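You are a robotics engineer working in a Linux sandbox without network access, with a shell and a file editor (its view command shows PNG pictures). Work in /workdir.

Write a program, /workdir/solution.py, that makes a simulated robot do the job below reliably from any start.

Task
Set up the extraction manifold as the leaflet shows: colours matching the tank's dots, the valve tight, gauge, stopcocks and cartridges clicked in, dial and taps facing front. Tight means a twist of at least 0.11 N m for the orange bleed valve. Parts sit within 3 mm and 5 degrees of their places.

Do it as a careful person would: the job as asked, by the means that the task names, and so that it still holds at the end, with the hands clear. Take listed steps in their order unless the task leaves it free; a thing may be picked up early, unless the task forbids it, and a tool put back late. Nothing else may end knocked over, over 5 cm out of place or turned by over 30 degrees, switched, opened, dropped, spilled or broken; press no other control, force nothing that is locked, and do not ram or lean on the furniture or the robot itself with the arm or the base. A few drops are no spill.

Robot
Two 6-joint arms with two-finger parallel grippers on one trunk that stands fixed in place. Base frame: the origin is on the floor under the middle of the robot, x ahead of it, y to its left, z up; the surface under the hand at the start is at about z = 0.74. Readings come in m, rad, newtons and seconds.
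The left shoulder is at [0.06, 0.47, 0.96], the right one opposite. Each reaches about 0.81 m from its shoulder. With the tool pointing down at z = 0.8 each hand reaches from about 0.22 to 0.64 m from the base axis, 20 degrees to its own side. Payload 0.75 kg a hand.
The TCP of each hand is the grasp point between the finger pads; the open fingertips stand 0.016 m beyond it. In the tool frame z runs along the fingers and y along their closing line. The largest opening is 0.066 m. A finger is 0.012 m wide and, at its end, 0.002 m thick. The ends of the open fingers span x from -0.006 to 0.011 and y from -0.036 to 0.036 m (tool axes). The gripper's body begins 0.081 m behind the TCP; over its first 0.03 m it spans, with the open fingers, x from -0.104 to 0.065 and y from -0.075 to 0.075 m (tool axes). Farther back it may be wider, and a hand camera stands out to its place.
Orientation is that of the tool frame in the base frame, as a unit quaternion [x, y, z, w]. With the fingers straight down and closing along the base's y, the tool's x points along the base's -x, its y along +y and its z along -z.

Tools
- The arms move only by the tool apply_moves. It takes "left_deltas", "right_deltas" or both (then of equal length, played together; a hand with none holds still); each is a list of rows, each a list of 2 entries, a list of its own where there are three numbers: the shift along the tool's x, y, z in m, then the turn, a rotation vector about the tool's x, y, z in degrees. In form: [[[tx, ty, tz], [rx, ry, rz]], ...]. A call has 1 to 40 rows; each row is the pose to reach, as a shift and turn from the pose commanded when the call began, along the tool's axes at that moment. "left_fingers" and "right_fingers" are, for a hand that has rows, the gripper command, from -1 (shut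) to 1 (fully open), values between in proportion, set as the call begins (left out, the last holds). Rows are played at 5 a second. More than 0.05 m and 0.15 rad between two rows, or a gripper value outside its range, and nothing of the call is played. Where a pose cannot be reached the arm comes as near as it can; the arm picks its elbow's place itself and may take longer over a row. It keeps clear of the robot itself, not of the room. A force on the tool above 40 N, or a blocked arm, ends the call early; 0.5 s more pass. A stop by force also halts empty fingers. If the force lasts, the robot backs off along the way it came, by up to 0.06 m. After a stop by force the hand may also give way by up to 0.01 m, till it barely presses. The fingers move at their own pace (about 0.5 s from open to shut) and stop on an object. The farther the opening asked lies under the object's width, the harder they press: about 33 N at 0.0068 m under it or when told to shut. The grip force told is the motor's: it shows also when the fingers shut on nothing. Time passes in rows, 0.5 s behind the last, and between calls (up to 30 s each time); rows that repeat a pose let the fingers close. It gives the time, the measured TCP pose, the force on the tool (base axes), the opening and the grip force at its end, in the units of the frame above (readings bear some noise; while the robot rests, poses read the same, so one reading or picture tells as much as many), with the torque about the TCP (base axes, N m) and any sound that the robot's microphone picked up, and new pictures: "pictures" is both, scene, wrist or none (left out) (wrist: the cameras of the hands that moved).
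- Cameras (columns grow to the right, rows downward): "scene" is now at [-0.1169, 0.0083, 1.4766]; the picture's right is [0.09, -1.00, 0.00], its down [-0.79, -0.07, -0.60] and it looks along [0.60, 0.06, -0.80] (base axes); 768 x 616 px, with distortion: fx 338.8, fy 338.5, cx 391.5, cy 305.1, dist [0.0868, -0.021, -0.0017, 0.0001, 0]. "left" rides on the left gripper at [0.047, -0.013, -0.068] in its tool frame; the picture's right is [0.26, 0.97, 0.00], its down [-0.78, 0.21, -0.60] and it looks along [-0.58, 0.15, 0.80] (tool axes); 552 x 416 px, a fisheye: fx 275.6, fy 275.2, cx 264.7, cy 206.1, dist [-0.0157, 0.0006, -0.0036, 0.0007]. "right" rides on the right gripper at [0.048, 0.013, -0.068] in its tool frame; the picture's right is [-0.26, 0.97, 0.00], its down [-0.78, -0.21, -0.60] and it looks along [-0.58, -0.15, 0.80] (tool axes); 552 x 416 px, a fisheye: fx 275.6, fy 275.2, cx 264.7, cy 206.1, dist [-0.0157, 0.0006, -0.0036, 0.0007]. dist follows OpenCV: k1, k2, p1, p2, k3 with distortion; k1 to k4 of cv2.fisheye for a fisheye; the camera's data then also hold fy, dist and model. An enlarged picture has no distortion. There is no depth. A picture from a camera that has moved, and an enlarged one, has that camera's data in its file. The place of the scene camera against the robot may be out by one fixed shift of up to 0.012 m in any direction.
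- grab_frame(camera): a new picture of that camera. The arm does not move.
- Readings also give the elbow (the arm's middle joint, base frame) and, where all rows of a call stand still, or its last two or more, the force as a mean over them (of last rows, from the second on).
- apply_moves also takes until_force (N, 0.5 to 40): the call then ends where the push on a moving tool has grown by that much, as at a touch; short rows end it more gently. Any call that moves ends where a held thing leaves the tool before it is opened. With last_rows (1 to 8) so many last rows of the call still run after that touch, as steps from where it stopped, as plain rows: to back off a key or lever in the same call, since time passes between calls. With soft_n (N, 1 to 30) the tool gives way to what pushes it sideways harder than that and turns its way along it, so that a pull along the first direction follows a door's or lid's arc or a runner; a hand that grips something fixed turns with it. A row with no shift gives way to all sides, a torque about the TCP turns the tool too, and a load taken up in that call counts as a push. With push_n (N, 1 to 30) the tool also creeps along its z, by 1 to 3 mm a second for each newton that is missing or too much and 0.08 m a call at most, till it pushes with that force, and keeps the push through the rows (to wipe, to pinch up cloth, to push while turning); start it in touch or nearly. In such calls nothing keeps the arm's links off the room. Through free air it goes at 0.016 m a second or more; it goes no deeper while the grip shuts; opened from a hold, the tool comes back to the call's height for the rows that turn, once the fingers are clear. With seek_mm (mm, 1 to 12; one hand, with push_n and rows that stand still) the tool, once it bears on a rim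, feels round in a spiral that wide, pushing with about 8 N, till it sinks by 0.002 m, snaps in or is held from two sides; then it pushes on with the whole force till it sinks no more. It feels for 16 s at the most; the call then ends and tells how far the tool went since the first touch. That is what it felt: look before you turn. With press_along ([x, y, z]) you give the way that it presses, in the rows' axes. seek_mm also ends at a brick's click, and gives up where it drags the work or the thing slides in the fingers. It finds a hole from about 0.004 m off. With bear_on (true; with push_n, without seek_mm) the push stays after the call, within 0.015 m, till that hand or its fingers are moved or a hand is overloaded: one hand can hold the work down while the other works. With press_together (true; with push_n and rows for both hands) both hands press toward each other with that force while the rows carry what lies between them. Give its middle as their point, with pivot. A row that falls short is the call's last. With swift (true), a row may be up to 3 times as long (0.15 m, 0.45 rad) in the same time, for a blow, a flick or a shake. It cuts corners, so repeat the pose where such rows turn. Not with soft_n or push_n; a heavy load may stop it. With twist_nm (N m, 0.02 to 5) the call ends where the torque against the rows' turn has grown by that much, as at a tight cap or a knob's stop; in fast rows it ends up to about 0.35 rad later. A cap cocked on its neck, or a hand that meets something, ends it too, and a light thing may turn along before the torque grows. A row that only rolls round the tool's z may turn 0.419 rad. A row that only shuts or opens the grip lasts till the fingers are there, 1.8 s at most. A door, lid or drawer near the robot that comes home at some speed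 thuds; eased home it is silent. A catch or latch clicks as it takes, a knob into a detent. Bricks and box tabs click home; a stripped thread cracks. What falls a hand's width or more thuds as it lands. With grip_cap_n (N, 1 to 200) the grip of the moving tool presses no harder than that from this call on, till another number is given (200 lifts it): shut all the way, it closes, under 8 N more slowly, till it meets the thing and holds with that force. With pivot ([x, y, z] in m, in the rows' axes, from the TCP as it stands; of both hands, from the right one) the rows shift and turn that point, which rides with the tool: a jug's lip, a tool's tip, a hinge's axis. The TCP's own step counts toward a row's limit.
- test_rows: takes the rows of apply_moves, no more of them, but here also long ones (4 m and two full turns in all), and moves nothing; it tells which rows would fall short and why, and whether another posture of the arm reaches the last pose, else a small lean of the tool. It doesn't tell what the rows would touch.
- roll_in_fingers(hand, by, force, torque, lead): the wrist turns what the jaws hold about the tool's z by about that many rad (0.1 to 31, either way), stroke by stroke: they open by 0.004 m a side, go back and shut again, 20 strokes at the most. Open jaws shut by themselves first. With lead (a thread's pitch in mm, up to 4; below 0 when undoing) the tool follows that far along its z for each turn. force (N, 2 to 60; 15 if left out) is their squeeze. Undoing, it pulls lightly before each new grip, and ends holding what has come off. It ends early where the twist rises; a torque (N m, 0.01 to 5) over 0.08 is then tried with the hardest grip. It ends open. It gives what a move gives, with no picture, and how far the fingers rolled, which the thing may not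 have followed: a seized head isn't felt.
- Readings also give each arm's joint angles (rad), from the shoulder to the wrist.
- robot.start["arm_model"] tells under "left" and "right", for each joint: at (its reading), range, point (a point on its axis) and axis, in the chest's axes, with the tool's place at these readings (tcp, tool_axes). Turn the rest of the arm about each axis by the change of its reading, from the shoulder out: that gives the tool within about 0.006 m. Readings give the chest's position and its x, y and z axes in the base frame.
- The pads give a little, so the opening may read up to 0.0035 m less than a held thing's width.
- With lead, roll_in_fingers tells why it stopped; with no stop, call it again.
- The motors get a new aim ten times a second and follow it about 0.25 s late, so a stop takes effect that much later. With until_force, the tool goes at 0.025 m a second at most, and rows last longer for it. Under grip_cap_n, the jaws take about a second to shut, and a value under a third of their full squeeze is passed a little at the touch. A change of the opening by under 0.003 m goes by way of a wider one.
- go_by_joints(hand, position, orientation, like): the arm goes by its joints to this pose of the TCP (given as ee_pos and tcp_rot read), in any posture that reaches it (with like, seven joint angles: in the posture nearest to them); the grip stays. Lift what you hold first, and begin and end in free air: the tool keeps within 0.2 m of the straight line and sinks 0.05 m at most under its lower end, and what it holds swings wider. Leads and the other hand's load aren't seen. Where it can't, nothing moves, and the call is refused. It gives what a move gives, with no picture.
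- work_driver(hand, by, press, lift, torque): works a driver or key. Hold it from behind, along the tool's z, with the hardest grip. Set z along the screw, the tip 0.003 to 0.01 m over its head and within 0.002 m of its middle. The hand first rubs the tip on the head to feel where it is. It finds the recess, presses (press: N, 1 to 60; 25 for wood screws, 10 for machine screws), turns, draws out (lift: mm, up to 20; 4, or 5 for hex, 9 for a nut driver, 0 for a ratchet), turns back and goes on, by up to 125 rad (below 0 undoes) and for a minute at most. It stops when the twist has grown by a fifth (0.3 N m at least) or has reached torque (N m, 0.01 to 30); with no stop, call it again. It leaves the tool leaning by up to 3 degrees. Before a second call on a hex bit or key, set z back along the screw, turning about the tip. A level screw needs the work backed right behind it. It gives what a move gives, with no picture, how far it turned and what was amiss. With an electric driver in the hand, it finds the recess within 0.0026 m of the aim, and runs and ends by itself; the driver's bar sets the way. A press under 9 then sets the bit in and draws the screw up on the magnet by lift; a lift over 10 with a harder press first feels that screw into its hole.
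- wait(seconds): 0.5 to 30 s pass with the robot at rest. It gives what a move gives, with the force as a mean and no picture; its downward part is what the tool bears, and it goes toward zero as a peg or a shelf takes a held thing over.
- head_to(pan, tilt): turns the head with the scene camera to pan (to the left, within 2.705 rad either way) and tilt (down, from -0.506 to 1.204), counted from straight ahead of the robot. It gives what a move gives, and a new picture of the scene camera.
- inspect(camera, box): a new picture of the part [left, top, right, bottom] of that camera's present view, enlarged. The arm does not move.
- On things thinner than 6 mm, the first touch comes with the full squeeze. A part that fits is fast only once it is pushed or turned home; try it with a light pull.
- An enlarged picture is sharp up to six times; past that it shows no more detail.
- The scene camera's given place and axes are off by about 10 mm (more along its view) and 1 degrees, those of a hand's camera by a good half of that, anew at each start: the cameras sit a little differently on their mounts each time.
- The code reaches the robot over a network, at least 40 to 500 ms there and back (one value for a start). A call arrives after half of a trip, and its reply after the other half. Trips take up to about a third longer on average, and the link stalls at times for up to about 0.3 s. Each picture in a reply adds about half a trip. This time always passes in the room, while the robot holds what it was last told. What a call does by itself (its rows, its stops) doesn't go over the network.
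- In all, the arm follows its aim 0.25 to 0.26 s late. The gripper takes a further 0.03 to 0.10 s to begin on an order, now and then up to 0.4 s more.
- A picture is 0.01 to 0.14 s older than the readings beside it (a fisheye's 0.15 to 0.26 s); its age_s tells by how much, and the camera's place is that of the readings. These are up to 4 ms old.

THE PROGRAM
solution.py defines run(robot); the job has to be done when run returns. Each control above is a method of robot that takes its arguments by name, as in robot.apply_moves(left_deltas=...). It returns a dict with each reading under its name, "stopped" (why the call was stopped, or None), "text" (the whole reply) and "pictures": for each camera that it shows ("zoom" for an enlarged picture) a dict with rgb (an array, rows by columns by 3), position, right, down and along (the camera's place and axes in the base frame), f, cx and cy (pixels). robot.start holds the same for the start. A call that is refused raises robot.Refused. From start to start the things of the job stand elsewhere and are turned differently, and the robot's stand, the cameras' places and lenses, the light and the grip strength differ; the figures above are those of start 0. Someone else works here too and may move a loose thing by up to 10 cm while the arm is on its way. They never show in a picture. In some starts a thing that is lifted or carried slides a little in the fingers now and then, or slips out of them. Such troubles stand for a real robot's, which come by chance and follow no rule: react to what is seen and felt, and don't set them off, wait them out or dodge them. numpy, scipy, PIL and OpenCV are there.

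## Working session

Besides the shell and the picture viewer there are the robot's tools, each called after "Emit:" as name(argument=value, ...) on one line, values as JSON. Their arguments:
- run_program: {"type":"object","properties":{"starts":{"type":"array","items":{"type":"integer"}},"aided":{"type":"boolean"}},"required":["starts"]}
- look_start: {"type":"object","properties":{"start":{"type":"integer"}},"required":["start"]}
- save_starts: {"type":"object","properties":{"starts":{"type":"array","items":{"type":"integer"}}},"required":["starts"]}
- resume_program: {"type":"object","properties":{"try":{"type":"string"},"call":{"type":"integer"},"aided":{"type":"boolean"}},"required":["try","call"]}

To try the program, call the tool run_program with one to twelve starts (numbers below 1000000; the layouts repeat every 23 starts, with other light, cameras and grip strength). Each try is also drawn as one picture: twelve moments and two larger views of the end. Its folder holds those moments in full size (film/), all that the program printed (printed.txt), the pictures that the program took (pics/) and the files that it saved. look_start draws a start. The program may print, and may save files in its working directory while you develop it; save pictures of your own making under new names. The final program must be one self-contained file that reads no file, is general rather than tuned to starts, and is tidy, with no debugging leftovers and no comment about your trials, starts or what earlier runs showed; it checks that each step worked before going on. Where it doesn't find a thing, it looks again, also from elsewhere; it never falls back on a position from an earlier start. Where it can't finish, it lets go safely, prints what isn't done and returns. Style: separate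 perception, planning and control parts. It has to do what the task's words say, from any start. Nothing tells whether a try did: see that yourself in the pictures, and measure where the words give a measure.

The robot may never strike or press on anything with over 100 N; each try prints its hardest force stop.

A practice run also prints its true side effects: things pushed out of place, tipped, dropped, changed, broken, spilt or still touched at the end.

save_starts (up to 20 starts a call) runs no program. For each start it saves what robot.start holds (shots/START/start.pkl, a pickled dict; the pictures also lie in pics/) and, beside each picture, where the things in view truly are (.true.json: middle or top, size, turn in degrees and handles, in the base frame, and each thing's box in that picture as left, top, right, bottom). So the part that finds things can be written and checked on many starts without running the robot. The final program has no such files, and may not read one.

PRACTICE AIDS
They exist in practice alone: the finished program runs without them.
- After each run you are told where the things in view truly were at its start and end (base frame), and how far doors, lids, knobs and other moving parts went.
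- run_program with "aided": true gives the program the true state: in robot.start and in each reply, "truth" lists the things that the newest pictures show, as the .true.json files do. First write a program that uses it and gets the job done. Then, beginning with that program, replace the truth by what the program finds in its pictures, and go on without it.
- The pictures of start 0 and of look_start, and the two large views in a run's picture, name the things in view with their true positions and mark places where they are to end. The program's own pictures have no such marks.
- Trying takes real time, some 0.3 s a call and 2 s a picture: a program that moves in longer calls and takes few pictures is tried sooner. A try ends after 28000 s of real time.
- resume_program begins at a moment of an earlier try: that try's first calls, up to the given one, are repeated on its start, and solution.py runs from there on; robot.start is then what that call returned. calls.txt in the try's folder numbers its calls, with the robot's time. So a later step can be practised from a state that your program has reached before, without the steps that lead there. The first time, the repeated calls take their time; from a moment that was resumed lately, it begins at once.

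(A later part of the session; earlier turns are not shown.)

```bash
cd /workdir; cat dev/src/i_job.py
```

```text
class Mover:
    """Takes the hands from place to place. While one works, the other waits at its side."""

    def __init__(self, link, planner):
        self.planner, self.world, self.parked = planner, planner.world, set()
        self.hands = {side: Hand(link, arm) for side, arm in self.world.arms.items()}

    def go(self, side, T, **options):
        hand = self.hands[side]
        if not hand.exact:
            hand.stroke(hand.arm.angles)
        path = self.planner.way(side, hand.angles_for(T))
        if path is None:
            raise Mishap('no free way was found')
        self.parked.discard(side)
        hand.follow(path, **options)

    def park(self, *sides):
        for side in sides:
            if side not in self.parked:
                self.go(side, pose([0.27, 0.42 * SIDES[side], 1.03], leaning(0, 0.15)))
                self.parked.add(side)

    def travel(self, side, T, **options):
        self.park(*(other for other in SIDES if other != side))
        self.go(side, T, **options)

    def peer(self, side, point, distance, heading, lean):
        """Bring a hand's camera to look at a point, leaning more if need be. False where it cannot."""
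        arm = self.world.arms[side]
        for more in (0, 0.15, 0.3, 0.45):
            R = leaning(heading, lean + more)
            T = pose(point - R @ (arm.camera.local[:3, 3] + unit([-0.12, 0, 1]) * distance), R)
            goal = arm.angles_for(T)
            if arm.chain.room(goal) > 0.08 and self.planner.gap(side, T) > 15 * MM and self.planner.way(side, goal):
                self.travel(side, T, rest=1)
                return True
        return False

    def get_clear(self, side):
        """From wherever a mishap left it, take a hand up and to its side."""
        hand, load = self.hands[side], self.world.load(side)
        if load and hand.arm.width < 1.5 * MM:
            self.world.lose(load)
        if self.world.load(side):
            hand.shift(EZ * float(np.clip(self.world.tank.world[2, 3] + 0.15 - load.points()[:, 2].min(), 0, load.kind.rise)))
        else:
            hand.grip(min(hand.arm.width + 8 * MM, WIDEST), grip_cap_n=200)
            hand.shift(-hand.arm.tool.world[:3, 2] * 35 * MM)
        hand.shift(EZ * 40 * MM)
        self.park(side)


class Scout:
    """Gets to know the room and the robot's own errors, and seeks what is lost."""

    def __init__(self, link, mover):
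        self.link, self.mover, self.world, self.finder = link, mover, mover.world, Finder(mover.world)

    def prepare(self):
        world, eyes = self.world, self.world.eyes
        self.mover.park(*SIDES)
        picture = self.link.call('head_to', pan=0.0, tilt=0.88)['pictures']['scene']
        world.put(world.camera, camera_pose(picture), spread((9, 9, 18), 0.7))
        eyes.balances['scene'] = eyes.zoom('scene', Finder.FIELD).balance([world.table])
        self.finder.chart_table()
        self.finder.survey()
        for side, hand in self.mover.hands.items():
            eyes.balances[side] = eyes.zoom(side, Finder.FIELD * [1, 0.25, 1] + EY * 0.3 * SIDES[side]).balance(world.scenery())
            for opening in (16 * MM, WIDEST):
                hand.grip(opening)
                world.study_fingers(side)
        if not world.tank.found:
            self.search(world.tank)
        for side in SIDES:
            self.calibrate(side)
        self.mover.park(*SIDES)
        self.finder.chart_table()
        world.back.state, world.back.parent = world.back.world, None

    def calibrate(self, side):
        """Look at known things from several postures, so that the arm's offsets come out."""
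        world, s = self.world, SIDES[side]
        near = [thing for thing in ([world.mat, *world.of_kind('rack'), *world.of_kind('lid')] if s > 0 else [world.tray]) if thing.found]
        near = min(near, key=lambda thing: norm(thing.middle() - world.arms[side].chain.shoulder), default=world.tank)
        for target, offset, distance, heading, lean in ((world.tank, (0, s * 0.05, 0.09), 0.25, -0.6, 0.6),
                                                        (world.tank, (0, s * 0.1, 0.09), 0.22, -1.3, 0.5),
                                                        (near, (0, 0, 0.06), 0.25, 0.2, 0.3)):
            if self.mover.peer(side, target.world[:3, 3] + offset, distance, s * heading, lean):
                upright = [part for part in world.parts.values() if part.found and part is not target and part.world[2, 2] > 0.9]
                world.study([target], [side], besides=upright * (target is near), least=0.45)

    def search(self, thing):
        """Look for a lost thing with the hands' cameras: where it was last, then all over the table."""
        world = self.world
        spots = [np.array([x, y, TABLE_TOP + 0.03]) for x in (0.36, 0.5, 0.64) for y in (-0.42, -0.21, 0, 0.21, 0.42)]
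        for spot in sorted(spots, key=lambda spot: norm(spot - thing.world[:3, 3])):
            side = 'left' if spot[1] > 0 else 'right'
            outward = spot - world.arms[side].chain.shoulder
            if self.mover.peer(side, spot, 0.32, math.atan2(outward[1], outward[0]), 0.1):
                self.finder.find_lost(side, spot + 0.13 * np.array([[-1, -1, 0], [-1, 1, 0], [1, -1, 0], [1, 1, 0]]))
            if thing.found:
                return
        raise Mishap('it is not found')


class Fitter:
    """What the hands do with a part. Each step raises a Mishap where it does not work."""

    HOVER, WATCH = 2.5 * MM, 14 * MM
    KNOB_OPENING, KNOB_GRIP, PITCH, TIGHT = 34 * MM, 15, 1 * MM, 0.11

    def __init__(self, mover, finder):
        self.mover, self.world, self.planner, self.hands, self.finder = mover, mover.world, mover.planner, mover.hands, finder
        self.attempt = None

    def approach(self, part, leg):
        """Bring the hand over a part and look at it. False where it lies otherwise than was planned for."""
        world, hand, planned = self.world, self.hands[leg.side], part.world @ leg.grasp
        self.attempt = leg.side, planned
        watch = shifted(planned, leg.taking.back + EZ * 20 * MM)
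        if hand.chain.room(hand.arm.angles_for(watch)) < 0.02:
            watch = shifted(planned, leg.taking.back)
        self.mover.travel(leg.side, watch, rest=1, **hand.fingers(leg.taking.opening))
        near = [thing for thing in (world.tank, world.tray) if thing.found and Obstacles([thing]).gaps(part.points()).min() < 15 * MM]
        cases = [{part: part.slid(0.3, 1)}, {part: part.slid(5, 10)}]
        trusted = part.sure or part.world[2, 2] > 0.9
        if not (trusted and world.study([part], [leg.side], cases=cases, besides=near, least=0.45 if part.sure or part.bulky else 0.55)):
            view = not part.bulky and world.eyes.zoom(leg.side, part.points(), 30 * MM)
            if not (view and self.finder.pin(part, view, view.project(apply(part.world, part.shape.heart(part.paint))))):
                world.lose(part)
                raise Mishap('it is not seen where it was')
        first, part.sure = not part.sure, True
        step, cost = step_between(planned, part.world @ leg.grasp), leg.taking.cost
        leg.taking = self.planner.leaving(leg.side, part, part.world @ leg.grasp, part.world, leg.width)
        as_planned = norm(step[:3]) < 6 * MM and norm(step[3:]) < 0.12 and leg.taking and leg.taking.cost < cost + 1
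        return as_planned and not (first and self.in_seat(part))

    def grasp(self, part, leg):
        hand = self.hands[leg.side]
        if abs(hand.arm.width - leg.taking.opening) > 2 * MM:
            hand.grip(leg.taking.opening)
        hand.arrive(part.world @ leg.grasp, leg.taking.back)
        hand.grip(0, grip_cap_n=200)
        if abs(hand.arm.width + PAD_GIVE - leg.width) > 2.5 * MM:
            part.sure = False
            raise Mishap('the fingers did not shut on it')
        self.world.belief.attach(part, hand.arm.tool)

    def take(self, part, leg):
        lift = part.kind.rise if self.world.misfit(part)[0] < 20 * MM else 0
        self.grasp(part, leg)
        part.fast = False
        self.hands[leg.side].shift(EZ * max(lift, Planner.LIFT), rest=1)
        self.look_in_hand(part, [leg.side])

    def look_in_hand(self, part, cameras, carrier=None, mouth=None, slip=1.0):
        """See how the part sits in the fingers and, if one is given, where its carrier is."""
        targets = [part, carrier] if carrier else [part]
        cases = [{part: part.slipped(amount)} for amount in (slip, 4, 9)]
        if carrier:
            cases = [{**case, carrier: carrier.slid(0.3, 0.1)} for case in cases]
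            cases.append({part: part.slipped(slip), carrier: carrier.slid(6, 2)})
        aim = part.points() if mouth is None else np.vstack([part.points(), mouth])
        part.sure = self.world.study(targets, cameras, aim, cases)
        if not part.sure:
            raise Mishap('it is not seen in the fingers, or its seat is not')

    def bring(self, part, leg):
        """Carry the part until it hovers exactly over its target. Gives the tool's pose for each height over that."""
        world, hand, kind = self.world, self.hands[leg.side], part.kind
        carrier = world.carrier(part)[0] if leg.final else None
        local = inv(carrier.world) @ leg.target if carrier else None
        depth, rise = (kind.depth, kind.rise) if carrier else (0, 30 * MM)

        def target(height=0.0):
            return shifted(carrier.world @ local if carrier else leg.target, EZ * height)

        def tool_at(height):
            return target(height) @ inv(part.local)

        def look(slip):
            mouth = apply(target(), [[0, 0, depth], [0, 0, depth - 8 * MM]])
            self.look_in_hand(part, [leg.side, 'scene'] if carrier else [leg.side], carrier, mouth, slip)

        self.attempt = leg.side, tool_at(0)
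        self.mover.travel(leg.side, tool_at(rise))
        if rise > depth + self.WATCH + 20 * MM:
            hand.follow(hand.line(tool_at(depth + self.WATCH + 10 * MM)))
        hand.arrive(tool_at(depth + self.WATCH), EZ * 10 * MM)
        look(1.0)
        leaving = self.planner.leaving(leg.side, part, tool_at(leg.drop), target(leg.drop), leg.width)
        if not leaving or leaving.cost > 6:
            raise Mishap('there is no room for the hand as it holds the part')
        for attempt in range(5):
            hand.arrive(tool_at(depth + self.HOVER), EZ * 10 * MM)
            if attempt == 0 and carrier:
                look(0.2)
            if norm((inv(target()) @ part.world)[:2, 3] if carrier else (part.world - target())[:2, 3]) < 0.5 * MM:
                break
        return tool_at

    @staticmethod
    def lower(hand, tool_at, drop=0.0):
        """Let the part down until it bears lightly, or has only its drop to go. Gives how far short of that it stays."""
        def height():
            return hand.arm.tool.world[2, 3] - tool_at(drop)[2, 3]

        aim, step = height(), 8 * MM
        while aim > (0 if drop else -5 * MM) and height() - aim < (3.5 if aim >= 0 else 1.5) * MM:
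            aim, step = max(aim - step, 0) if aim > 0 else aim - 1.7 * MM, 14 * MM
            hand.stroke(hand.angles_for(tool_at(drop + aim)), free=False)
        return height()

    def place(self, part, leg):
        hand = self.hands[leg.side]
        tool_at = self.bring(part, leg)
        if leg.final and part.kind.clicks:
            part.fast = 'snap' in hand.press(9, seek_mm=2.5)['text']
            if not part.fast:
                raise Mishap('it did not click')
        elif part.name == 'valve' and leg.final:
            if self.lower(hand, tool_at) > 7.5 * MM:
                hand.arrive(tool_at(part.kind.depth + self.HOVER), EZ * 10 * MM)
                hand.press(8, seek_mm=2.5)
            if hand.arm.tool.world[2, 3] - tool_at(0)[2, 3] > 7.5 * MM:
                raise Mishap('it did not go down')
        elif self.lower(hand, tool_at, leg.drop) > 4 * MM:
            raise Mishap('it did not go down')
        self.let_go(part, leg)

    def let_go(self, part, leg):
        world, hand = self.world, self.hands[leg.side]
        carrier = world.carrier(part)[0]
        world.belief.attach(part, None)
        access = self.planner.leaving(leg.side, part, hand.arm.tool.world, part.world, leg.width)
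        access = access or Access(leg.width + 6 * MM, EZ * Planner.BACK, 0)
        hand.grip(access.opening)
        if leg.drop:
            part.state = shifted(part.state, EZ * (leg.target - part.state)[2, 3])
        hand.shift(access.back, rest=1)
        cases = [{part: part.moved(part.world, shift, turn)} for shift, turn in ((1, 2), (4, 8))]
        if leg.final:
            cases = [{**case, carrier: carrier.slid(0.7, 0.3)} for case in cases]
        if not world.study([part], [leg.side, 'scene'], cases=cases, besides=[carrier] * leg.final):
            world.lose(part)
            raise Mishap('it did not stay where it was put')

    def in_seat(self, part):
        """Whether the part is in its seat, though it may be turned there, or not be home."""
        aside, above, tilt, _ = self.world.misfit(part)
        slack = 2 if part.fast else 1
        return aside < slack * 2.2 * MM and abs(above) < (7 if part.name == 'valve' else slack * 2.5) * MM and tilt < slack * 4.5 * DEG

    def straighten(self, part, leg):
        """Turn a part in its seat until it faces the front."""
        hand = self.hands[leg.side]
        self.grasp(part, leg)
        for _ in range(2):
            about = pose(part.world[:3, 3])
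            hand.stroke(hand.angles_for(about @ pose(rotation=rot_z(-self.world.misfit(part)[3])) @ inv(about) @ hand.arm.tool.world))
        self.let_go(part, leg)

    def tighten(self, valve):
        """Turn the valve down stroke by stroke. The grip is light, so that it slips soon after the valve is tight."""
        world = self.world
        side, arc = self.planner.swing(valve, self.KNOB_OPENING)
        if side is None or len(arc) < 6:
            raise Mishap('there is no room to turn it')
        hand, stroke = self.hands[side], (len(arc) - 2) * 5 / 360
        self.attempt = None

        def look():
            cases = [{world.tank: world.tank.slid(shift, shift / 3), valve: valve.moved(valve.world, (0.3, 0.3, 2), 1)} for shift in (1, 6)]
            if not world.study([valve, world.tank], [side, 'scene'], valve.points(), cases):
                world.lose(valve)
                raise Mishap('it is not seen in its port')
            return world.misfit(valve)[1]

        def sweep():
            reply = hand.follow(hand.angles_for(origin @ arc[1::2]), rest=3)
            along = hand.arm.tool.world[:3, 2]
            return reply[f'{side}_wrist_torque'] @ along / along[2]

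        world.belief.attach(valve, world.tank)
        self.mover.travel(side, shifted(pose(valve.world[:3, 3]) @ arc[0], EZ * 30 * MM), rest=1, **hand.fingers(self.KNOB_OPENING))
        left = float(np.clip(look(), 0, 4.5 * MM))
        origin = pose(world.seat(valve)[:3, 3] + EZ * (left - MM))
        hand.arrive(origin @ arc[0], EZ * 30 * MM)
        twists = []
        while len(twists) < (left / self.PITCH + 2.5) / stroke + 3 and not valve.fast:
            hand.grip(0, grip_cap_n=self.KNOB_GRIP)
            if abs(hand.arm.width + PAD_GIVE - valve.kind.widths[0]) > 3 * MM:
                raise Mishap('the fingers did not shut on it')
            twists.append(sweep())
            hand.grip(self.KNOB_OPENING, grip_cap_n=200)
            valve.fast = len(twists) > 2 and min(twists[-3:]) > self.TIGHT + 0.03 and np.mean(twists[-3:]) > self.TIGHT + 0.08
            origin[2, 3] = max(origin[2, 3] - stroke * self.PITCH, world.seat(valve)[2, 3] - MM)
            hand.follow(hand.angles_for(origin @ arc[-3:1:-2]))
            hand.stroke(hand.angles_for(origin @ arc[0]))
        hand.shift(EZ * 30 * MM, rest=1)
        valve.fast = look() < 1.5 * MM and valve.fast
        if not valve.fast:
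            raise Mishap('it did not get tight')

    def put_away(self, part):
        """Set a held part down gently on the free table, and leave it there."""
        side, T = self.world.holder(part), self.planner.aside(part)
        hand = self.hands[side]
        if T is not None:
            self.mover.travel(side, T)
        hand.press(2)
        self.world.lose(part)
        self.mover.get_clear(side)


# ======================================================================================
# The job
# ======================================================================================


class Job:
    """Fits the parts in the leaflet's order. Each step is chosen by the part's state, so that a mishap is made good."""

    ORDER = ('valve', 'gauge', 'rack', 'tube', 'lid', 'stopcock', 'cartridge')
    MISHAPS, STEPS = 5, 30

    def __init__(self, robot):
        link = Link(robot)
        self.world = World(link)
        self.planner = Planner(self.world)
        self.mover = Mover(link, self.planner)
        self.scout = Scout(link, self.mover)
        self.fitter = Fitter(self.mover, self.scout.finder)

    def step(self, part):
        world, fitter = self.world, self.fitter
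        if not part.found:
            return self.scout.search(part)
        held = world.holder(part)
        there = not held and part.sure and fitter.in_seat(part)
        if there and part.name == 'valve' and not part.fast:
            return fitter.tighten(part)
        home = there and (part.fast or not part.kind.clicks)
        if home and abs(world.misfit(part)[3]) < 3 * DEG:
            return world.accept(part)
        leg = self.planner.leg(part)
        if leg is None:
            raise Mishap('no way to grasp and place it was found')
        if held:
            fitter.place(part, leg)
        elif fitter.approach(part, leg):
            if home and part.fast:
                fitter.straighten(part, leg)
            else:
                fitter.take(part, leg)
                fitter.place(part, leg)
        return None

    def recover(self, part, again):
        """After a mishap: clear the view, and find out where everything is. Again tells that it was not the first."""
        world = self.world
        if self.fitter.attempt:
            part.shunned.append(self.fitter.attempt)
        self.fitter.attempt = None
        was_near = world.misfit(part)[0] < 20 * MM
        for side in SIDES:
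            if side not in self.mover.parked:
                self.mover.get_clear(side)
        if world.holder(part) and again and not part.sure:
            self.fitter.put_away(part)
        if was_near and not part.found:
            self.scout.finder.try_seat(part)
        self.scout.finder.review()

    def install(self, part):
        mishaps, upset = 0, False
        for _ in range(self.STEPS):
            try:
                if upset:
                    self.recover(part, mishaps > 1)
                    upset = False
                if mishaps < self.MISHAPS:
                    self.step(part)
            except Mishap as mishap:
                print(f'{part.name}: {mishap}')
                mishaps, upset = mishaps + 1, True
            if part.seated or mishaps >= self.MISHAPS + 3 * upset:
                break
        if not part.seated:
            self.withdraw()

    def withdraw(self):
        """Put down what is held, and take the hands to their sides."""
        for side, _ in itertools.product(SIDES, range(5)):
            try:
                if self.world.load(side):
                    self.fitter.put_away(self.world.load(side))
                self.mover.park(side)
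            except Mishap as mishap:
                print(f'{side} hand: {mishap}')

    def work(self):
        self.scout.prepare()
        for name in self.ORDER:
            parts = self.planner.order(self.world.of_kind(name))
            for part in parts + parts:
                if not part.seated:
                    self.install(part)
            if not all(part.seated for part in parts):
                return

    def run(self):
        try:
            self.work()
        except (Mishap, np.linalg.LinAlgError) as mishap:
            print(f'Stopped: {mishap}')
        self.withdraw()
        undone = [part.name for part in self.world.parts.values() if not part.seated]
        print('Not done: ' + ', '.join(undone) if undone else 'The manifold is set up.')


def run(robot):
    Job(robot).run()
```

```bash
cd /workdir; cat dev/src/g_plan.py
```

```text
# ======================================================================================
# Planning
# ======================================================================================


class Obstacles:
    """Things as they stand at one moment."""

    NEAR = 20 * MM

    def __init__(self, things):
        self.things = []
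        for thing in things:
            corners = apply(thing.world, thing.shape.hull)
            self.things.append((thing.shape, inv(thing.world), corners.min(0) - self.NEAR, corners.max(0) + self.NEAR))

    def gaps(self, points):
        """How far each point is from the nearest thing, counted up to NEAR."""
        flat = points.reshape(-1, 3)
        gaps, least, most = np.full(len(flat), self.NEAR), flat.min(0), flat.max(0)
        for shape, back, low, high in self.things:
            if (least < high).all() and (most > low).all():
                near = np.flatnonzero(((flat > low) & (flat < high)).all(1))
                if len(near):
                    gaps[near] = np.minimum(gaps[near], shape.distance(apply(back, flat[near])))
        return gaps.reshape(points.shape[:-1])


class Probes:
    """Points all over a hand, and how much room each should have."""

    def __init__(self, arm):
        fingers = []
        for finger in arm.fingers:
            fine, coarse = finger.shape.skin(4 * MM), finger.shape.skin(12 * MM)
            fingers.append(np.vstack([fine[fine[:, 2] > -22 * MM], coarse[coarse[:, 2] <= -22 * MM]]))
        palm = arm.tool.shape.skin(18 * MM)
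        self.shut = np.vstack(fingers + [palm])
        self.sides = np.repeat([-1, 1, 0], [len(points) for points in fingers + [palm]])
        self.margins = np.minimum(0.5 * MM + 0.055 * (FINGERTIP[2] - self.shut[:, 2]), 9 * MM)
        self.corners = np.vstack([self.shut[self.shut[:, 2] > 15 * MM][::4], arm.tool.shape.hull])

    def at(self, opening):
        return self.shut + np.outer(self.sides, EY * opening / 2)


@dataclasses.dataclass
class Access:
    """How wide the fingers open at a part, and where the hand comes from or goes to."""
    opening: float
    back: np.ndarray
    cost: float


@dataclasses.dataclass
class Leg:
    """One hand takes a part to its seat, or sets it down on the way there. Last is the hand that is to seat it."""
    side: str
    grasp: np.ndarray
    width: float
    taking: Access
    target: np.ndarray
    drop: float
    final: bool
    last: str


class Planner:
    """Finds grasps, places to change the grasp or the hand, and ways there."""

    BACK, LIFT, GRAZE = 35 * MM, 40 * MM, 3.5 * MM
    ROOM = 0.05
    DETOUR = 2.5

    def __init__(self, world):
        self.world = world
        self.probes = {side: Probes(arm) for side, arm in world.arms.items()}

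    def effort(self, side, part, tools, rises):
        """The cost of each tool pose for an arm, by its posture there and above; infinite where it is out of reach.

        A stretched arm takes its own friction for a great force and stops, the sooner the more it carries.
        """
        arm = self.world.arms[side]
        above = tools.copy()
        above[:, 2, 3] += rises
        q, raised = arm.angles_for(tools), arm.angles_for(above)
        room = np.minimum(arm.chain.room(q), arm.chain.room(raised))
        stretch = ramp(np.minimum(q[:, 2], raised[:, 2]), *part.kind.elbow)
        lowest = (tools[:, 2, :3] @ self.probes[side].corners.T).min(1) + tools[:, 2, 3]
        lean = np.arccos(np.clip(-tools[:, 2, 2], -1, 1))
        cost = 0.7 * lean ** 2 + 1.5 * ramp(room, 0.35, 0) ** 2 + 4 * stretch ** 2 + 0.25 * q[:, 3] ** 2 + 0.04 * q[:, 5] ** 2
        return np.where((room > self.ROOM) & (stretch < 1) & (lowest > TABLE_TOP), cost, np.inf)

    def access(self, side, tool, width, obstacles, own, graze=0.0):
        """The best way for open fingers to come to a tool pose or leave it, or None. Own is the part between them.

        At a high cost they may lack as much of their room as graze says.
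        """
        arm, probes, best = self.world.arms[side], self.probes[side], None
        ways = [-tool[:3, 2], unit(EZ - tool[:3, 2]), EZ]
        for gap, narrow in ((7 * MM, 0), (4 * MM, 0.25), (2.5 * MM, 0.6)):
            if best and best.cost <= narrow:
                break
            points = apply(tool, probes.at(width + 2 * gap))
            there = (obstacles.gaps(points) - probes.margins).min()
            for k, way in enumerate(ways if there > -graze else []):
                if arm.chain.room(arm.angles_for(shifted(tool, way * self.BACK))) < self.ROOM:
                    continue
                swept = points + np.linspace(0.15, 1, 5)[:, None, None] * way * self.BACK
                spare = min(there, (obstacles.gaps(swept) - probes.margins).min())
                cost = narrow + 0.05 * k + float(ramp(spare, 4 * MM, 0)) ** 2 + 3 * max(-spare / MM, 0)
                if spare > -graze and (not best or cost < best.cost) and own.gaps(swept).min() > 1.5 * MM:
                    best = Access(width + 2 * gap, way * self.BACK, cost)
                    if spare == there:
                        break
        return best

    def leaving(self, side, part, tool, place, width):
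        """The best way for the hand to leave a part at a place, or None."""
        own = Obstacles([Frame(place, shape=part.shape)])
        return self.access(side, tool, width, Obstacles(self.world.things(part)), own, self.GRAZE)

    def gap(self, side, tool):
        """How near a hand would be to anything at a tool pose."""
        return Obstacles(self.world.things()).gaps(apply(tool, self.probes[side].at(self.world.arms[side].width))).min()

    def stations(self, part, attitudes, count=1):
        """Poses in which the part can be set down on the free table, with a cost for each."""
        world = self.world
        obstacles = Obstacles([t for t in world.things(part) if t is not world.table])
        spots = np.array([(x, y, TABLE_TOP) for x in np.arange(0.26, 0.52, 0.03) for y in np.arange(-0.2, 0.21, 0.04)])
        spots = spots[(world.inland(spots) > 55 * MM) & (spots[:, 0] < world.tank.world[0, 3] - 0.1)]
        found = []
        if part.bulky:
            if world.mat.found:
                spots = np.vstack([spots, world.mat.world[:3, 3]])
            skin = part.shape.skin(15 * MM)
            skin = skin[skin[:, 2] < 20 * MM] + EZ * 9 * MM
            for yaw in Kind.HEADINGS * DEG:
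                points = spots[:, None] + skin @ rot_z(yaw).T
                free = (obstacles.gaps(points).min(1) > 8 * MM) & (world.inland(points).min(1) > -10 * MM)
                found += [(pose(spot, rot_z(yaw)), 0.0) for spot in spots[free]]
            return found
        ring = np.array([(r * math.cos(a), r * math.sin(a), 5 * MM) for r in (0, 0.02, 0.045) for a in np.arange(8) * math.pi / 4])
        chosen = []
        for spot in sorted(spots, key=lambda p: math.hypot(p[0] - 0.38, p[1])):
            if len(chosen) < count and obstacles.gaps(spot + ring).min() > 15 * MM and all(norm(spot - p) > 0.07 for p in chosen):
                chosen.append(spot)
        for spot, attitude, yaw in itertools.product(chosen, attitudes, Kind.HEADINGS * DEG):
            R = rot_z(yaw) @ attitude
            place = spot - (R @ part.shape.middle) * [1, 1, 0] - EZ * (part.shape.hull @ R[2]).min()
            found.append((pose(place, R), 0.5 * (R[2, 2] < 0.9)))
        return found

    def leg(self, part):
        """The first leg of the cheapest way of the part to its seat, or None."""
        rests = [R for R in part.kind.rests if R[2, 2] > -0.9]
        best = self._search(part, [])
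        for attitudes, count, fair in ((rests[:1], 1, self.DETOUR + 1.5), (rests, 1, 2 * self.DETOUR + 1.5), (rests, 3, np.inf)):
            if best is None or best[0] > fair:
                best = self._search(part, self.stations(part, attitudes, count)) or best

    def _search(self, part, stations):
        """Places and grasps form a graph. Room for the hand is only checked where the cheapest way needs it."""
        world, kind, sides, holder = self.world, part.kind, list(self.world.arms), self.world.holder(part)
        grasps, widths, prices = kind.grasps, kind.widths, kind.costs
        if holder:
            grasps, widths, prices = np.r_[grasps, [inv(part.local)]], np.r_[widths, world.arms[holder].width + PAD_GIVE], np.r_[prices, 0]
        seats = [world.seat(part) @ pose(EZ * drop, rot_z(yaw)) for drop in kind.drops for yaw in kind.yaws]
        drops = np.r_[0, np.repeat(kind.drops, len(kind.yaws)), np.zeros(len(stations))]
        places = np.array([part.world] + seats + [place for place, _ in stations])
        goal = np.repeat([False, True, False], [1, len(seats), len(stations)])
        toll = np.r_[np.inf, np.zeros(len(seats)), [self.DETOUR + cost for _, cost in stations]] + drops / (10 * MM) + (drops / (20 * MM)) ** 2
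        tools = (places[:, None] @ grasps).reshape(-1, 4, 4)
        keys = np.round(tools[:, :3].reshape(-1, 12) @ np.sqrt(np.arange(2, 14)), 7)
        _, first, index = np.unique(keys, return_index=True, return_inverse=True)
        rises = np.where(goal, kind.rise - drops, self.LIFT)[first // len(grasps)]
        costs = np.concatenate([self.effort(side, part, tools[first], rises) + self.dislike(part, side, tools[first]) for side in sides])
        index = np.hstack([index.reshape(len(places), -1) + k * len(first) for k in range(len(sides))])
        blind = 3 * np.maximum(kind.lean_to_see - np.arctan2(-grasps[:, 2, 0], -grasps[:, 2, 2]), 0)
        extra = np.tile(prices / 2 + np.outer(goal, blind), len(sides))
        obstacles, checked = Obstacles(world.things(part)), {}
        if holder:
            column = (sides.index(holder) + 1) * len(grasps) - 1
            extra[0], extra[0, column], costs[index[0, column]], checked[index[0, column]] = np.inf, 0, 0, None
        useful = np.isfinite(costs[index]).sum(0) > 1
        columns, index, extra = np.flatnonzero(useful), index[:, useful], extra[:, useful]
        while useful.any():
            table = costs[index] + extra
            left, steps = np.where(goal, 0, np.inf), []
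            for _ in range(4 if stations else 1):
                onward = table + (left + toll)[:, None]
                steps.append(onward.argmin(0))
                total = table + onward.min(0)
                steps.append(total.argmin(1))
                left = np.where(goal, 0, total.min(1))
            if not np.isfinite(left[0]):
                return None
            way, place = [], 0
            while not goal[place]:
                column = steps.pop()[place]
                way += [(place, column), (steps[-1][column], column)]
                place = steps.pop()[column]
            new = [(place, column) for place, column in way if index[place, column] not in checked]
            for place, column in new:
                side, g = divmod(columns[column], len(grasps))
                own = Obstacles([Frame(places[place], shape=part.shape)])
                access = self.access(sides[side], places[place] @ grasps[g], widths[g], obstacles, own, self.GRAZE * (place == 0))
                checked[index[place, column]] = access
                costs[index[place, column]] += access.cost if access else np.inf
            if not new:
                target, column = way[1]
                side, g = divmod(columns[column], len(grasps))
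                return left[0], Leg(sides[side], grasps[g], widths[g], checked[index[0, column]],
                                    shifted(places[target], -EZ * drops[target]), drops[target], bool(goal[target]),
                                    sides[columns[way[-1][1]] // len(grasps)])
        return None

    @staticmethod
    def dislike(part, side, tools):
        """The cost of tool poses like those at which something went wrong with this part."""
        cost = np.zeros(len(tools))
        for T in (T for hand, T in part.shunned if hand == side):
            cost += 1.5 * np.exp(-((tools[:, :3, 3] - T[:3, 3]) ** 2).sum(1) / 0.02 ** 2 - ((tools[:, :3, :3] - T[:3, :3]) ** 2).sum((1, 2)) / 0.5)
        return cost

    def order(self, parts):
        """Parts of one kind, those first whose seats are farthest for the hand that fills them."""
        def stretch(part):
            leg = part.found and self.leg(part)
            return norm(self.world.seat(part)[:3, 3] - self.world.arms[leg.last].chain.shoulder) if leg else 0
        return sorted(parts, key=stretch, reverse=True) if len(parts) > 1 else parts

    def aside(self, part):
        """A tool pose that has the held part, as it is tilted, a little over the free table; or None."""
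        side, stations = self.world.holder(part), self.stations(part, [part.world[:3, :3]], 3)
        if not stations:
            return None
        tools = np.array([shifted(place, EZ * 30 * MM) @ inv(part.local) for place, _ in stations])
        costs = self.effort(side, part, tools, -25 * MM)
        return tools[costs.argmin()] if np.isfinite(costs.min()) else None

    def swing(self, part, opening):
        """The best arc of tool poses, about the origin of a seated knob, for turning it clockwise; and the hand."""
        seat, obstacles, best = self.world.seat(part)[:3, 3], Obstacles(self.world.things(part)), (0, None, None)
        headings = np.arange(180, -180, -5) * DEG
        for (side, arm), lean in itertools.product(self.world.arms.items(), np.arange(0, 51, 10) * DEG):
            arc = np.array([pose(EZ * 25 * MM - R @ [1.5 * MM, 0, 11 * MM], R) for R in (leaning(h, lean) for h in headings)])
            tools, probes = pose(seat) @ arc, self.probes[side]
            q = arm.angles_for(tools)
            free = arm.chain.room(q) > 0.1
            for k in np.flatnonzero(free):
                free[k] = (obstacles.gaps(apply(tools[k], probes.at(opening))) - probes.margins).min() > 3 * MM
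            first = 0
            for k in range(len(arc)):
                if not free[k] or not free[k - 1] or np.abs(q[k] - q[k - 1]).max() > 0.25:
                    first = k
                worth = min(k - first, 24) * (1 - 0.75 * lean)
                if worth > best[0]:
                    best = worth, side, arc[max(first, k - 24):k + 1]
        return best[1:]

    def way(self, side, goal):
        """Joint angles that lead to the goal over all that is between: the arm is raised at both ends as needed."""
        arm, probes, load = self.world.arms[side], self.probes[side], self.world.load(side)
        other = next(a for a in self.world.arms.values() if a is not arm)
        obstacles = Obstacles(self.world.things(load) + other.body)
        points, margins = probes.at(arm.width)[::2], probes.margins[::2]
        if load:
            skin = apply(load.local, load.shape.skin((14 if load.bulky else 7) * MM))
            points, margins = np.vstack([points, skin]), np.r_[margins, np.full(len(skin), 2 * MM)]
        ends = [(obstacles.gaps(apply(arm.pose_at(q), points)) - margins).min() for q in (arm.angles, goal)]
        raised, best = np.array([0, -1, 0, 0, 0, 0]), None
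        for up, down in sorted(itertools.product((0, 0.08, 0.17, 0.28, 0.42), repeat=2), key=sum):
            path = [arm.angles + up * raised] * (up > 0) + [goal + down * raised] * (down > 0) + [goal]
            if (arm.chain.room(np.array(path)) < 0).any():
                continue
            poses = []
            for a, b in zip([arm.angles] + path, path):
                count = math.ceil(norm((b - a) * [0.6, 0.6, 0.4, 0.25, 0.25, 0.12]) / 0.015) + 1
                poses += [arm.pose_at(q) for q in np.linspace(a, b, count + 1)[1:]]
            poses = np.array(poses)
            spare = (obstacles.gaps(points @ poses[:, :3, :3].transpose(0, 2, 1) + poses[:, None, :3, 3]) - margins).min(1)
            wanted = np.full(len(poses), 9 * MM)
            for end, T in zip(ends, (arm.tool.world, poses[-1])):
                wanted = np.minimum(wanted, end - 2 * MM + 0.08 * np.linalg.norm(poses[:, :3, 3] - T[:3, 3], axis=1))
            short = (wanted - spare).max()
            if short <= 0:
                return path
            if best is None or short < best[0]:
                best = short, path, spare.min()
        return best[1] if best and best[2] > min(0, *ends) - 2 * MM else None
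```

```bash
cd /workdir; cat dev/src/c_things.py
```

```text
# The things of the job. Each stands on the origin of its frame, with its front toward -x.

TABLE_TOP = 0.74
BOARD = 10 * MM
SEATS = {RED: 82, YELLOW: 41, GREEN: -41, BLUE: -82}
PORT_Y, PORT_TOP = 158, 52.2
TANK_FLOOR, RIM = 14, 112
RACK_FLOOR, RACK_TOP = 3, 40
LID_SKIRT, LID_PLATE, LID_PORT = 6.5, 16.5, 23.7
STOPCOCK_TOP = 30.8
TUBE_ROW, CARTRIDGE_ROW, FITTING_ROW, STOPCOCK_ROW = 89.5, 29.8, -29.8, -89.5
COLUMNS = (81, 27, -27, -81)


def tank_shape():
    s = Shape()
    s.box((-55.6, 55.6), (-181.7, 181.7), (0, 7.1), WHITE, TOP_EDGES)
    s.box((-44, 44), (-109, 109), (7, TANK_FLOOR), UNKNOWN, NO_EDGES)
    for k in (-1, 1):
        s.box((-18.7, 18.7), (k * 115, k * 178.6), (7, 39.6), WHITE, TOP_EDGES)
        s.post(0, k * PORT_Y, (39.6, PORT_TOP), 8.3, BRASS, 4.6)
        s.box((k * 44.1, k * 49.8), (-114.8, 114.8), (RIM - 0.1, RIM), MINT, TOP_EDGES)
        s.box((-49.8, 49.8), (k * 109.2, k * 114.8), (RIM - 0.1, RIM), MINT, TOP_EDGES)
        s.box((k * 44, k * 50), (-115, 115), (7, RIM), GLASS)
        s.box((-50, 50), (k * 109, k * 115), (7, RIM), GLASS)
    s.rod((18, -PORT_Y, 22), (42, -PORT_Y, 22), 4, BRASS, traced=NO_EDGES)
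    for colour, y in SEATS.items():
        s.rod((-50.3, y, 96), (-50.5, y, 96), 8.99, colour, traced=TOP_EDGES)
    return s.done()


def tray_shape():
    s = Shape()
    s.box((-122.9, 115.8), (-114.7, 114.7), (-6.7, 0), GREY)
    for y in COLUMNS:
        s.post(TUBE_ROW, y, (0, 27.6), 13, GREY, 8.7, TOP_EDGES)
        s.post(CARTRIDGE_ROW, y, (0, 27.5), 13, GREY, 8.6, NO_EDGES)
        s.post(STOPCOCK_ROW, y, (0, 7), 7, GREY, 3.4, NO_EDGES)
    for y in (-54, 54):
        s.post(FITTING_ROW, y, (0, 11), 8.5, GREY, 4.6, NO_EDGES)
    return s.done()


def mat_shape():
    s = Shape()
    s.box((-120, 120), (-125, 125), (-6.7, 0), GREY)
    return s.done()


def slab_shape(x, y, z, paint):
    s = Shape()
    s.box(x, y, z, paint, NO_EDGES)
    return s.done()


def rack_shape(_):
    s = Shape()
    s.box((-41, 41), (-105.9, 105.9), (0, RACK_FLOOR), WHITE, TOP_EDGES)
    s.box((-22, 22), (-106, 106), (RACK_TOP - 3, RACK_TOP), WHITE, TOP_EDGES)
    for k in (-1, 1):
        s.box((-20, 20), (k * 100, k * 103), (RACK_FLOOR, RACK_TOP - 3), UNKNOWN, NO_EDGES)
    for y in SEATS.values():
        s.post(0, y, (RACK_TOP, RACK_TOP + 0.05), 8.8, HOLE, traced=TOP_EDGES)
        s.post(0, y, (RACK_FLOOR, 11), 11.5, UNKNOWN, traced=NO_EDGES)
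    s.post(0, 0, (RACK_FLOOR, RACK_TOP - 3), 4, UNKNOWN, traced=NO_EDGES)
    s.post(0, 0, (RACK_TOP, 87.5), 7.8, BLACK)
    return s.done()


def lid_shape(_):
    s = Shape()
    s.box((-43, 43), (-108, 108), (0, LID_SKIRT), UNKNOWN, NO_EDGES)
    s.box((-52, 52), (-117.5, 117.5), (LID_SKIRT, LID_PLATE), WHITE, TOP_EDGES)
    for colour, y in SEATS.items():
        s.post(0, y, (LID_PLATE, LID_PLATE + 0.2), 13.45, colour, traced=TOP_EDGES)
        s.post(0, y, (LID_PLATE, LID_PORT), 6.1, WHITE, 3.1)
    s.post(0, 0, (LID_PLATE, 25.8), 7.8, BLACK)
    s.post(0, 0, (25.8, 43.9), 10.8, BLACK)
    return s.done()


def tube_shape(colour):
    s = Shape()
    s.post(0, 0, (0, 75), 7.95, GLASS)
    s.post(0, 0, (52.5, 71.3), 8.02, colour, 8)
    return s.done()


def stopcock_shape(colour):
    s = Shape()
    s.post(0, 0, (0, 6.8), 2.5, colour)
    s.post(0, 0, (6.8, STOPCOCK_TOP), 5.9, colour, 3.3)
    s.rod((-8.2, 0, 14.8), (6.7, 0, 14.8), 3.8, WHITE)
    s.box((-14.9, -8.2), (-1.3, 1.3), (9.0, 20.6), WHITE)
    return s.done()


def cartridge_shape(colour):
    s = Shape()
    s.post(0, 0, (0, 9), 2.5, WHITE)
    s.post(0, 0, (9, 46.5), 7.7, WHITE)
    s.post(0, 0, (46.5, 70.8), 7.7, UNKNOWN, traced=NO_EDGES)
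    s.post(0, 0, (46.5, 66.2), 7.8, colour)
    s.post(0, 0, (70.8, 72), 10.45, colour, 6.5)
    return s.done()


def gauge_shape(_):
    s = Shape()
    s.post(0, 0, (0, 11), 4, BRASS)
    s.post(0, 0, (11, 19), 6.5, BRASS)
    s.rod((9, 0, 39.5), (-10.5, 0, 39.5), 20.75, BLACK)
    s.rod((-10.5, 0, 39.5), (-10.55, 0, 39.5), 18.5, WHITE, traced=TOP_EDGES)
    return s.done()


def valve_shape(_):
    s = Shape()
    s.post(0, 0, (0, 4.7), 4, GLASS)
    s.post(0, 0, (4.7, 11), 3.9, BRASS)
    s.post(0, 0, (11, 17.7), 6.5, BRASS)
    s.post(0, 0, (17.7, 28), 12.85, ORANGE)
    s.post(0, 0, (28, 30.4), 11.5, ORANGE, traced=NO_EDGES)
    s.post(0, 0, (30.4, 30.45), 11.5, LIT_ORANGE, traced=TOP_EDGES)
    return s.done()


# The hand, in the tool's frame. A finger's frame lies at its side of the opening.

FINGERTIP = np.array([3.5, 0, 16]) * MM
WIDEST = 66 * MM
PAD_GIVE = 1.2 * MM


def finger_shape(side):
    sections = [(16, (-1.5, 8.5), (-0.1, 1.4)), (-25, (-17, 16.4), (4.2, 19.8)), (-40, (-23.5, 21), (5.7, 25.5)),
                (-48, (-28, 30), (6.5, 28)), (-72, (-28, 30), (7, 28))]
    s = Shape()
    for k, (front, back) in enumerate(zip(sections, sections[1:])):
        s.block([(xs[i], side * ys[j], z) for i in (0, 1) for j in (0, 1) for z, xs, ys in (back, front)],
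                ROBOT, NO_EDGES if k else ALL_EDGES)
    return s.done()


def palm_shape(side):
    s = Shape()
    s.box((-24, 26), (-77, 77), (-99, -72), ROBOT, NO_EDGES)
    s.box((-40, 18), (-45, 45), (-135, -85), ROBOT, NO_EDGES)
    s.box((-114, -40), (-23, 23), (-136, -95), ROBOT, NO_EDGES)
    s.box((26, 66), (side * 1, -side * 27), (-92, -68), GLASS)
    s.rod((0, 0, -135), (0, 0, -225), 40, ROBOT, traced=NO_EDGES)
    return s.done()


def limb_shape(length):
    s = Shape()
    s.post(0, 0, (-30, length), 45, ROBOT, traced=NO_EDGES)
    return s.done()


class Kind:
    """A kind of loose part: how it can be held, how it can lie, and how it goes to its seat.

    A hold is a height, the width there, the headings that it allows (None: any) and a cost. A rest is a tilt and a
    spin, in degrees. The part enters its seat by its depth, and is clear of all around the seat at its rise. Where the
    hand has no room to take it all the way down, it may slide down by itself by one of its drops.
    """

    HEADINGS = np.arange(0, 360, 15)
    DEPTH, SHALLOW = 5 * MM, 3 * MM

    def __init__(self, name, shape, paint, holds, rests, yaws, depth, rise, drops=(0,)):
        self.name, self.shape, self.paint, self.yaws = name, shape, paint, np.array(yaws) * DEG
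        self.round = len(yaws) == len(self.HEADINGS)
        self.rests = [rot_y(tilt * DEG) @ rot_z(spin * DEG) for tilt, spin in rests]
        self.depth, self.rise, self.drops = depth * MM, rise * MM, np.array(drops) * MM
        self.bulky = len(rests) == 1
        self.clicks = name in ('gauge', 'stopcock', 'cartridge')
        self.elbow = {'lid': (1.25, 0.95), 'rack': (1.1, 0.7)}.get(name, (0.95, 0.45))
        self.lean_to_see = (32 if name == 'valve' else 14) * DEG
        leans = np.r_[-20:21:10, 25:56:5] if self.bulky else np.r_[-130:-59:15, -50:51:10, 60:136:15]
        skin, finger = shape(RED).skin(1.5 * MM if not self.bulky else 6 * MM), finger_shape(1)
        found = []
        for height, width, headings, cost in holds:
            for lean in leans * DEG:
                fits = None
                for heading in np.array(self.HEADINGS if headings is None else headings) * DEG:
                    R = leaning(heading, lean)
                    grasp = pose(EZ * height * MM - R @ (FINGERTIP - EZ * (self.DEPTH if abs(lean) < 1 else self.SHALLOW)), R)
                    if fits is None or not self.round:
                        points = apply(inv(grasp), skin)
                        points[:, 1] = np.abs(points[:, 1]) - width * MM / 2
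                        points = points[points[:, 1] > 0]
                        fits = not len(points) or finger.distance(points).min() > -0.3 * MM
                    if fits:
                        found.append((grasp, width * MM, cost))
        self.grasps, self.widths, self.costs = (np.array(column) for column in zip(*found))


def make_kinds():
    any_yaw, upright = Kind.HEADINGS, (0, 0)
    kinds = [
        Kind('valve', valve_shape, ORANGE, [(24, 25.6, None, 0)], [upright, (63, 0), (90, 0), (180, 0)], any_yaw, 11, 25),
        Kind('gauge', gauge_shape, BLACK, [(39, 42, (0, 180), 0), (44, 20.7, (90, 270), 0.3)],
             [upright, (90, 0), (90, 180), (63, 90), (63, 270)], [0], 11, 25),
        Kind('rack', rack_shape, WHITE, [(76, 15.4, None, 0), (81, 15.4, None, 0.3)], [upright], [0, 180],
             RIM - TANK_FLOOR, 110, (0, 4)),
        Kind('tube', tube_shape, None, [(68, 16, None, 0), (55, 16, None, 0.3), (38, 16, None, 0.6)],
             [upright, (90, 0)], any_yaw, RACK_TOP - RACK_FLOOR, 105, (0, 7, 14, 21, 27)),
        Kind('lid', lid_shape, WHITE, [(36, 21.6, None, 0)], [upright], [0], LID_SKIRT, 25),
        Kind('stopcock', stopcock_shape, None, [(25, 12, None, 0), (27.5, 12, None, 0.4), (16, 12, (0, 180), 0.3)],
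             [upright, (90, 108), (90, 252), (90, 54), (90, 306), (90, 0)], [0], 6.4, 22),
        Kind('cartridge', cartridge_shape, None,
             [(42, 15.4, None, 0), (58, 15.7, None, 0.2), (26, 15.4, None, 0.1), (18, 15.4, None, 0.5), (12, 15.4, None, 1)],
             [upright, (88, 0), (180, 0)], any_yaw, 7, 22)]
    return {kind.name: kind for kind in kinds}
```

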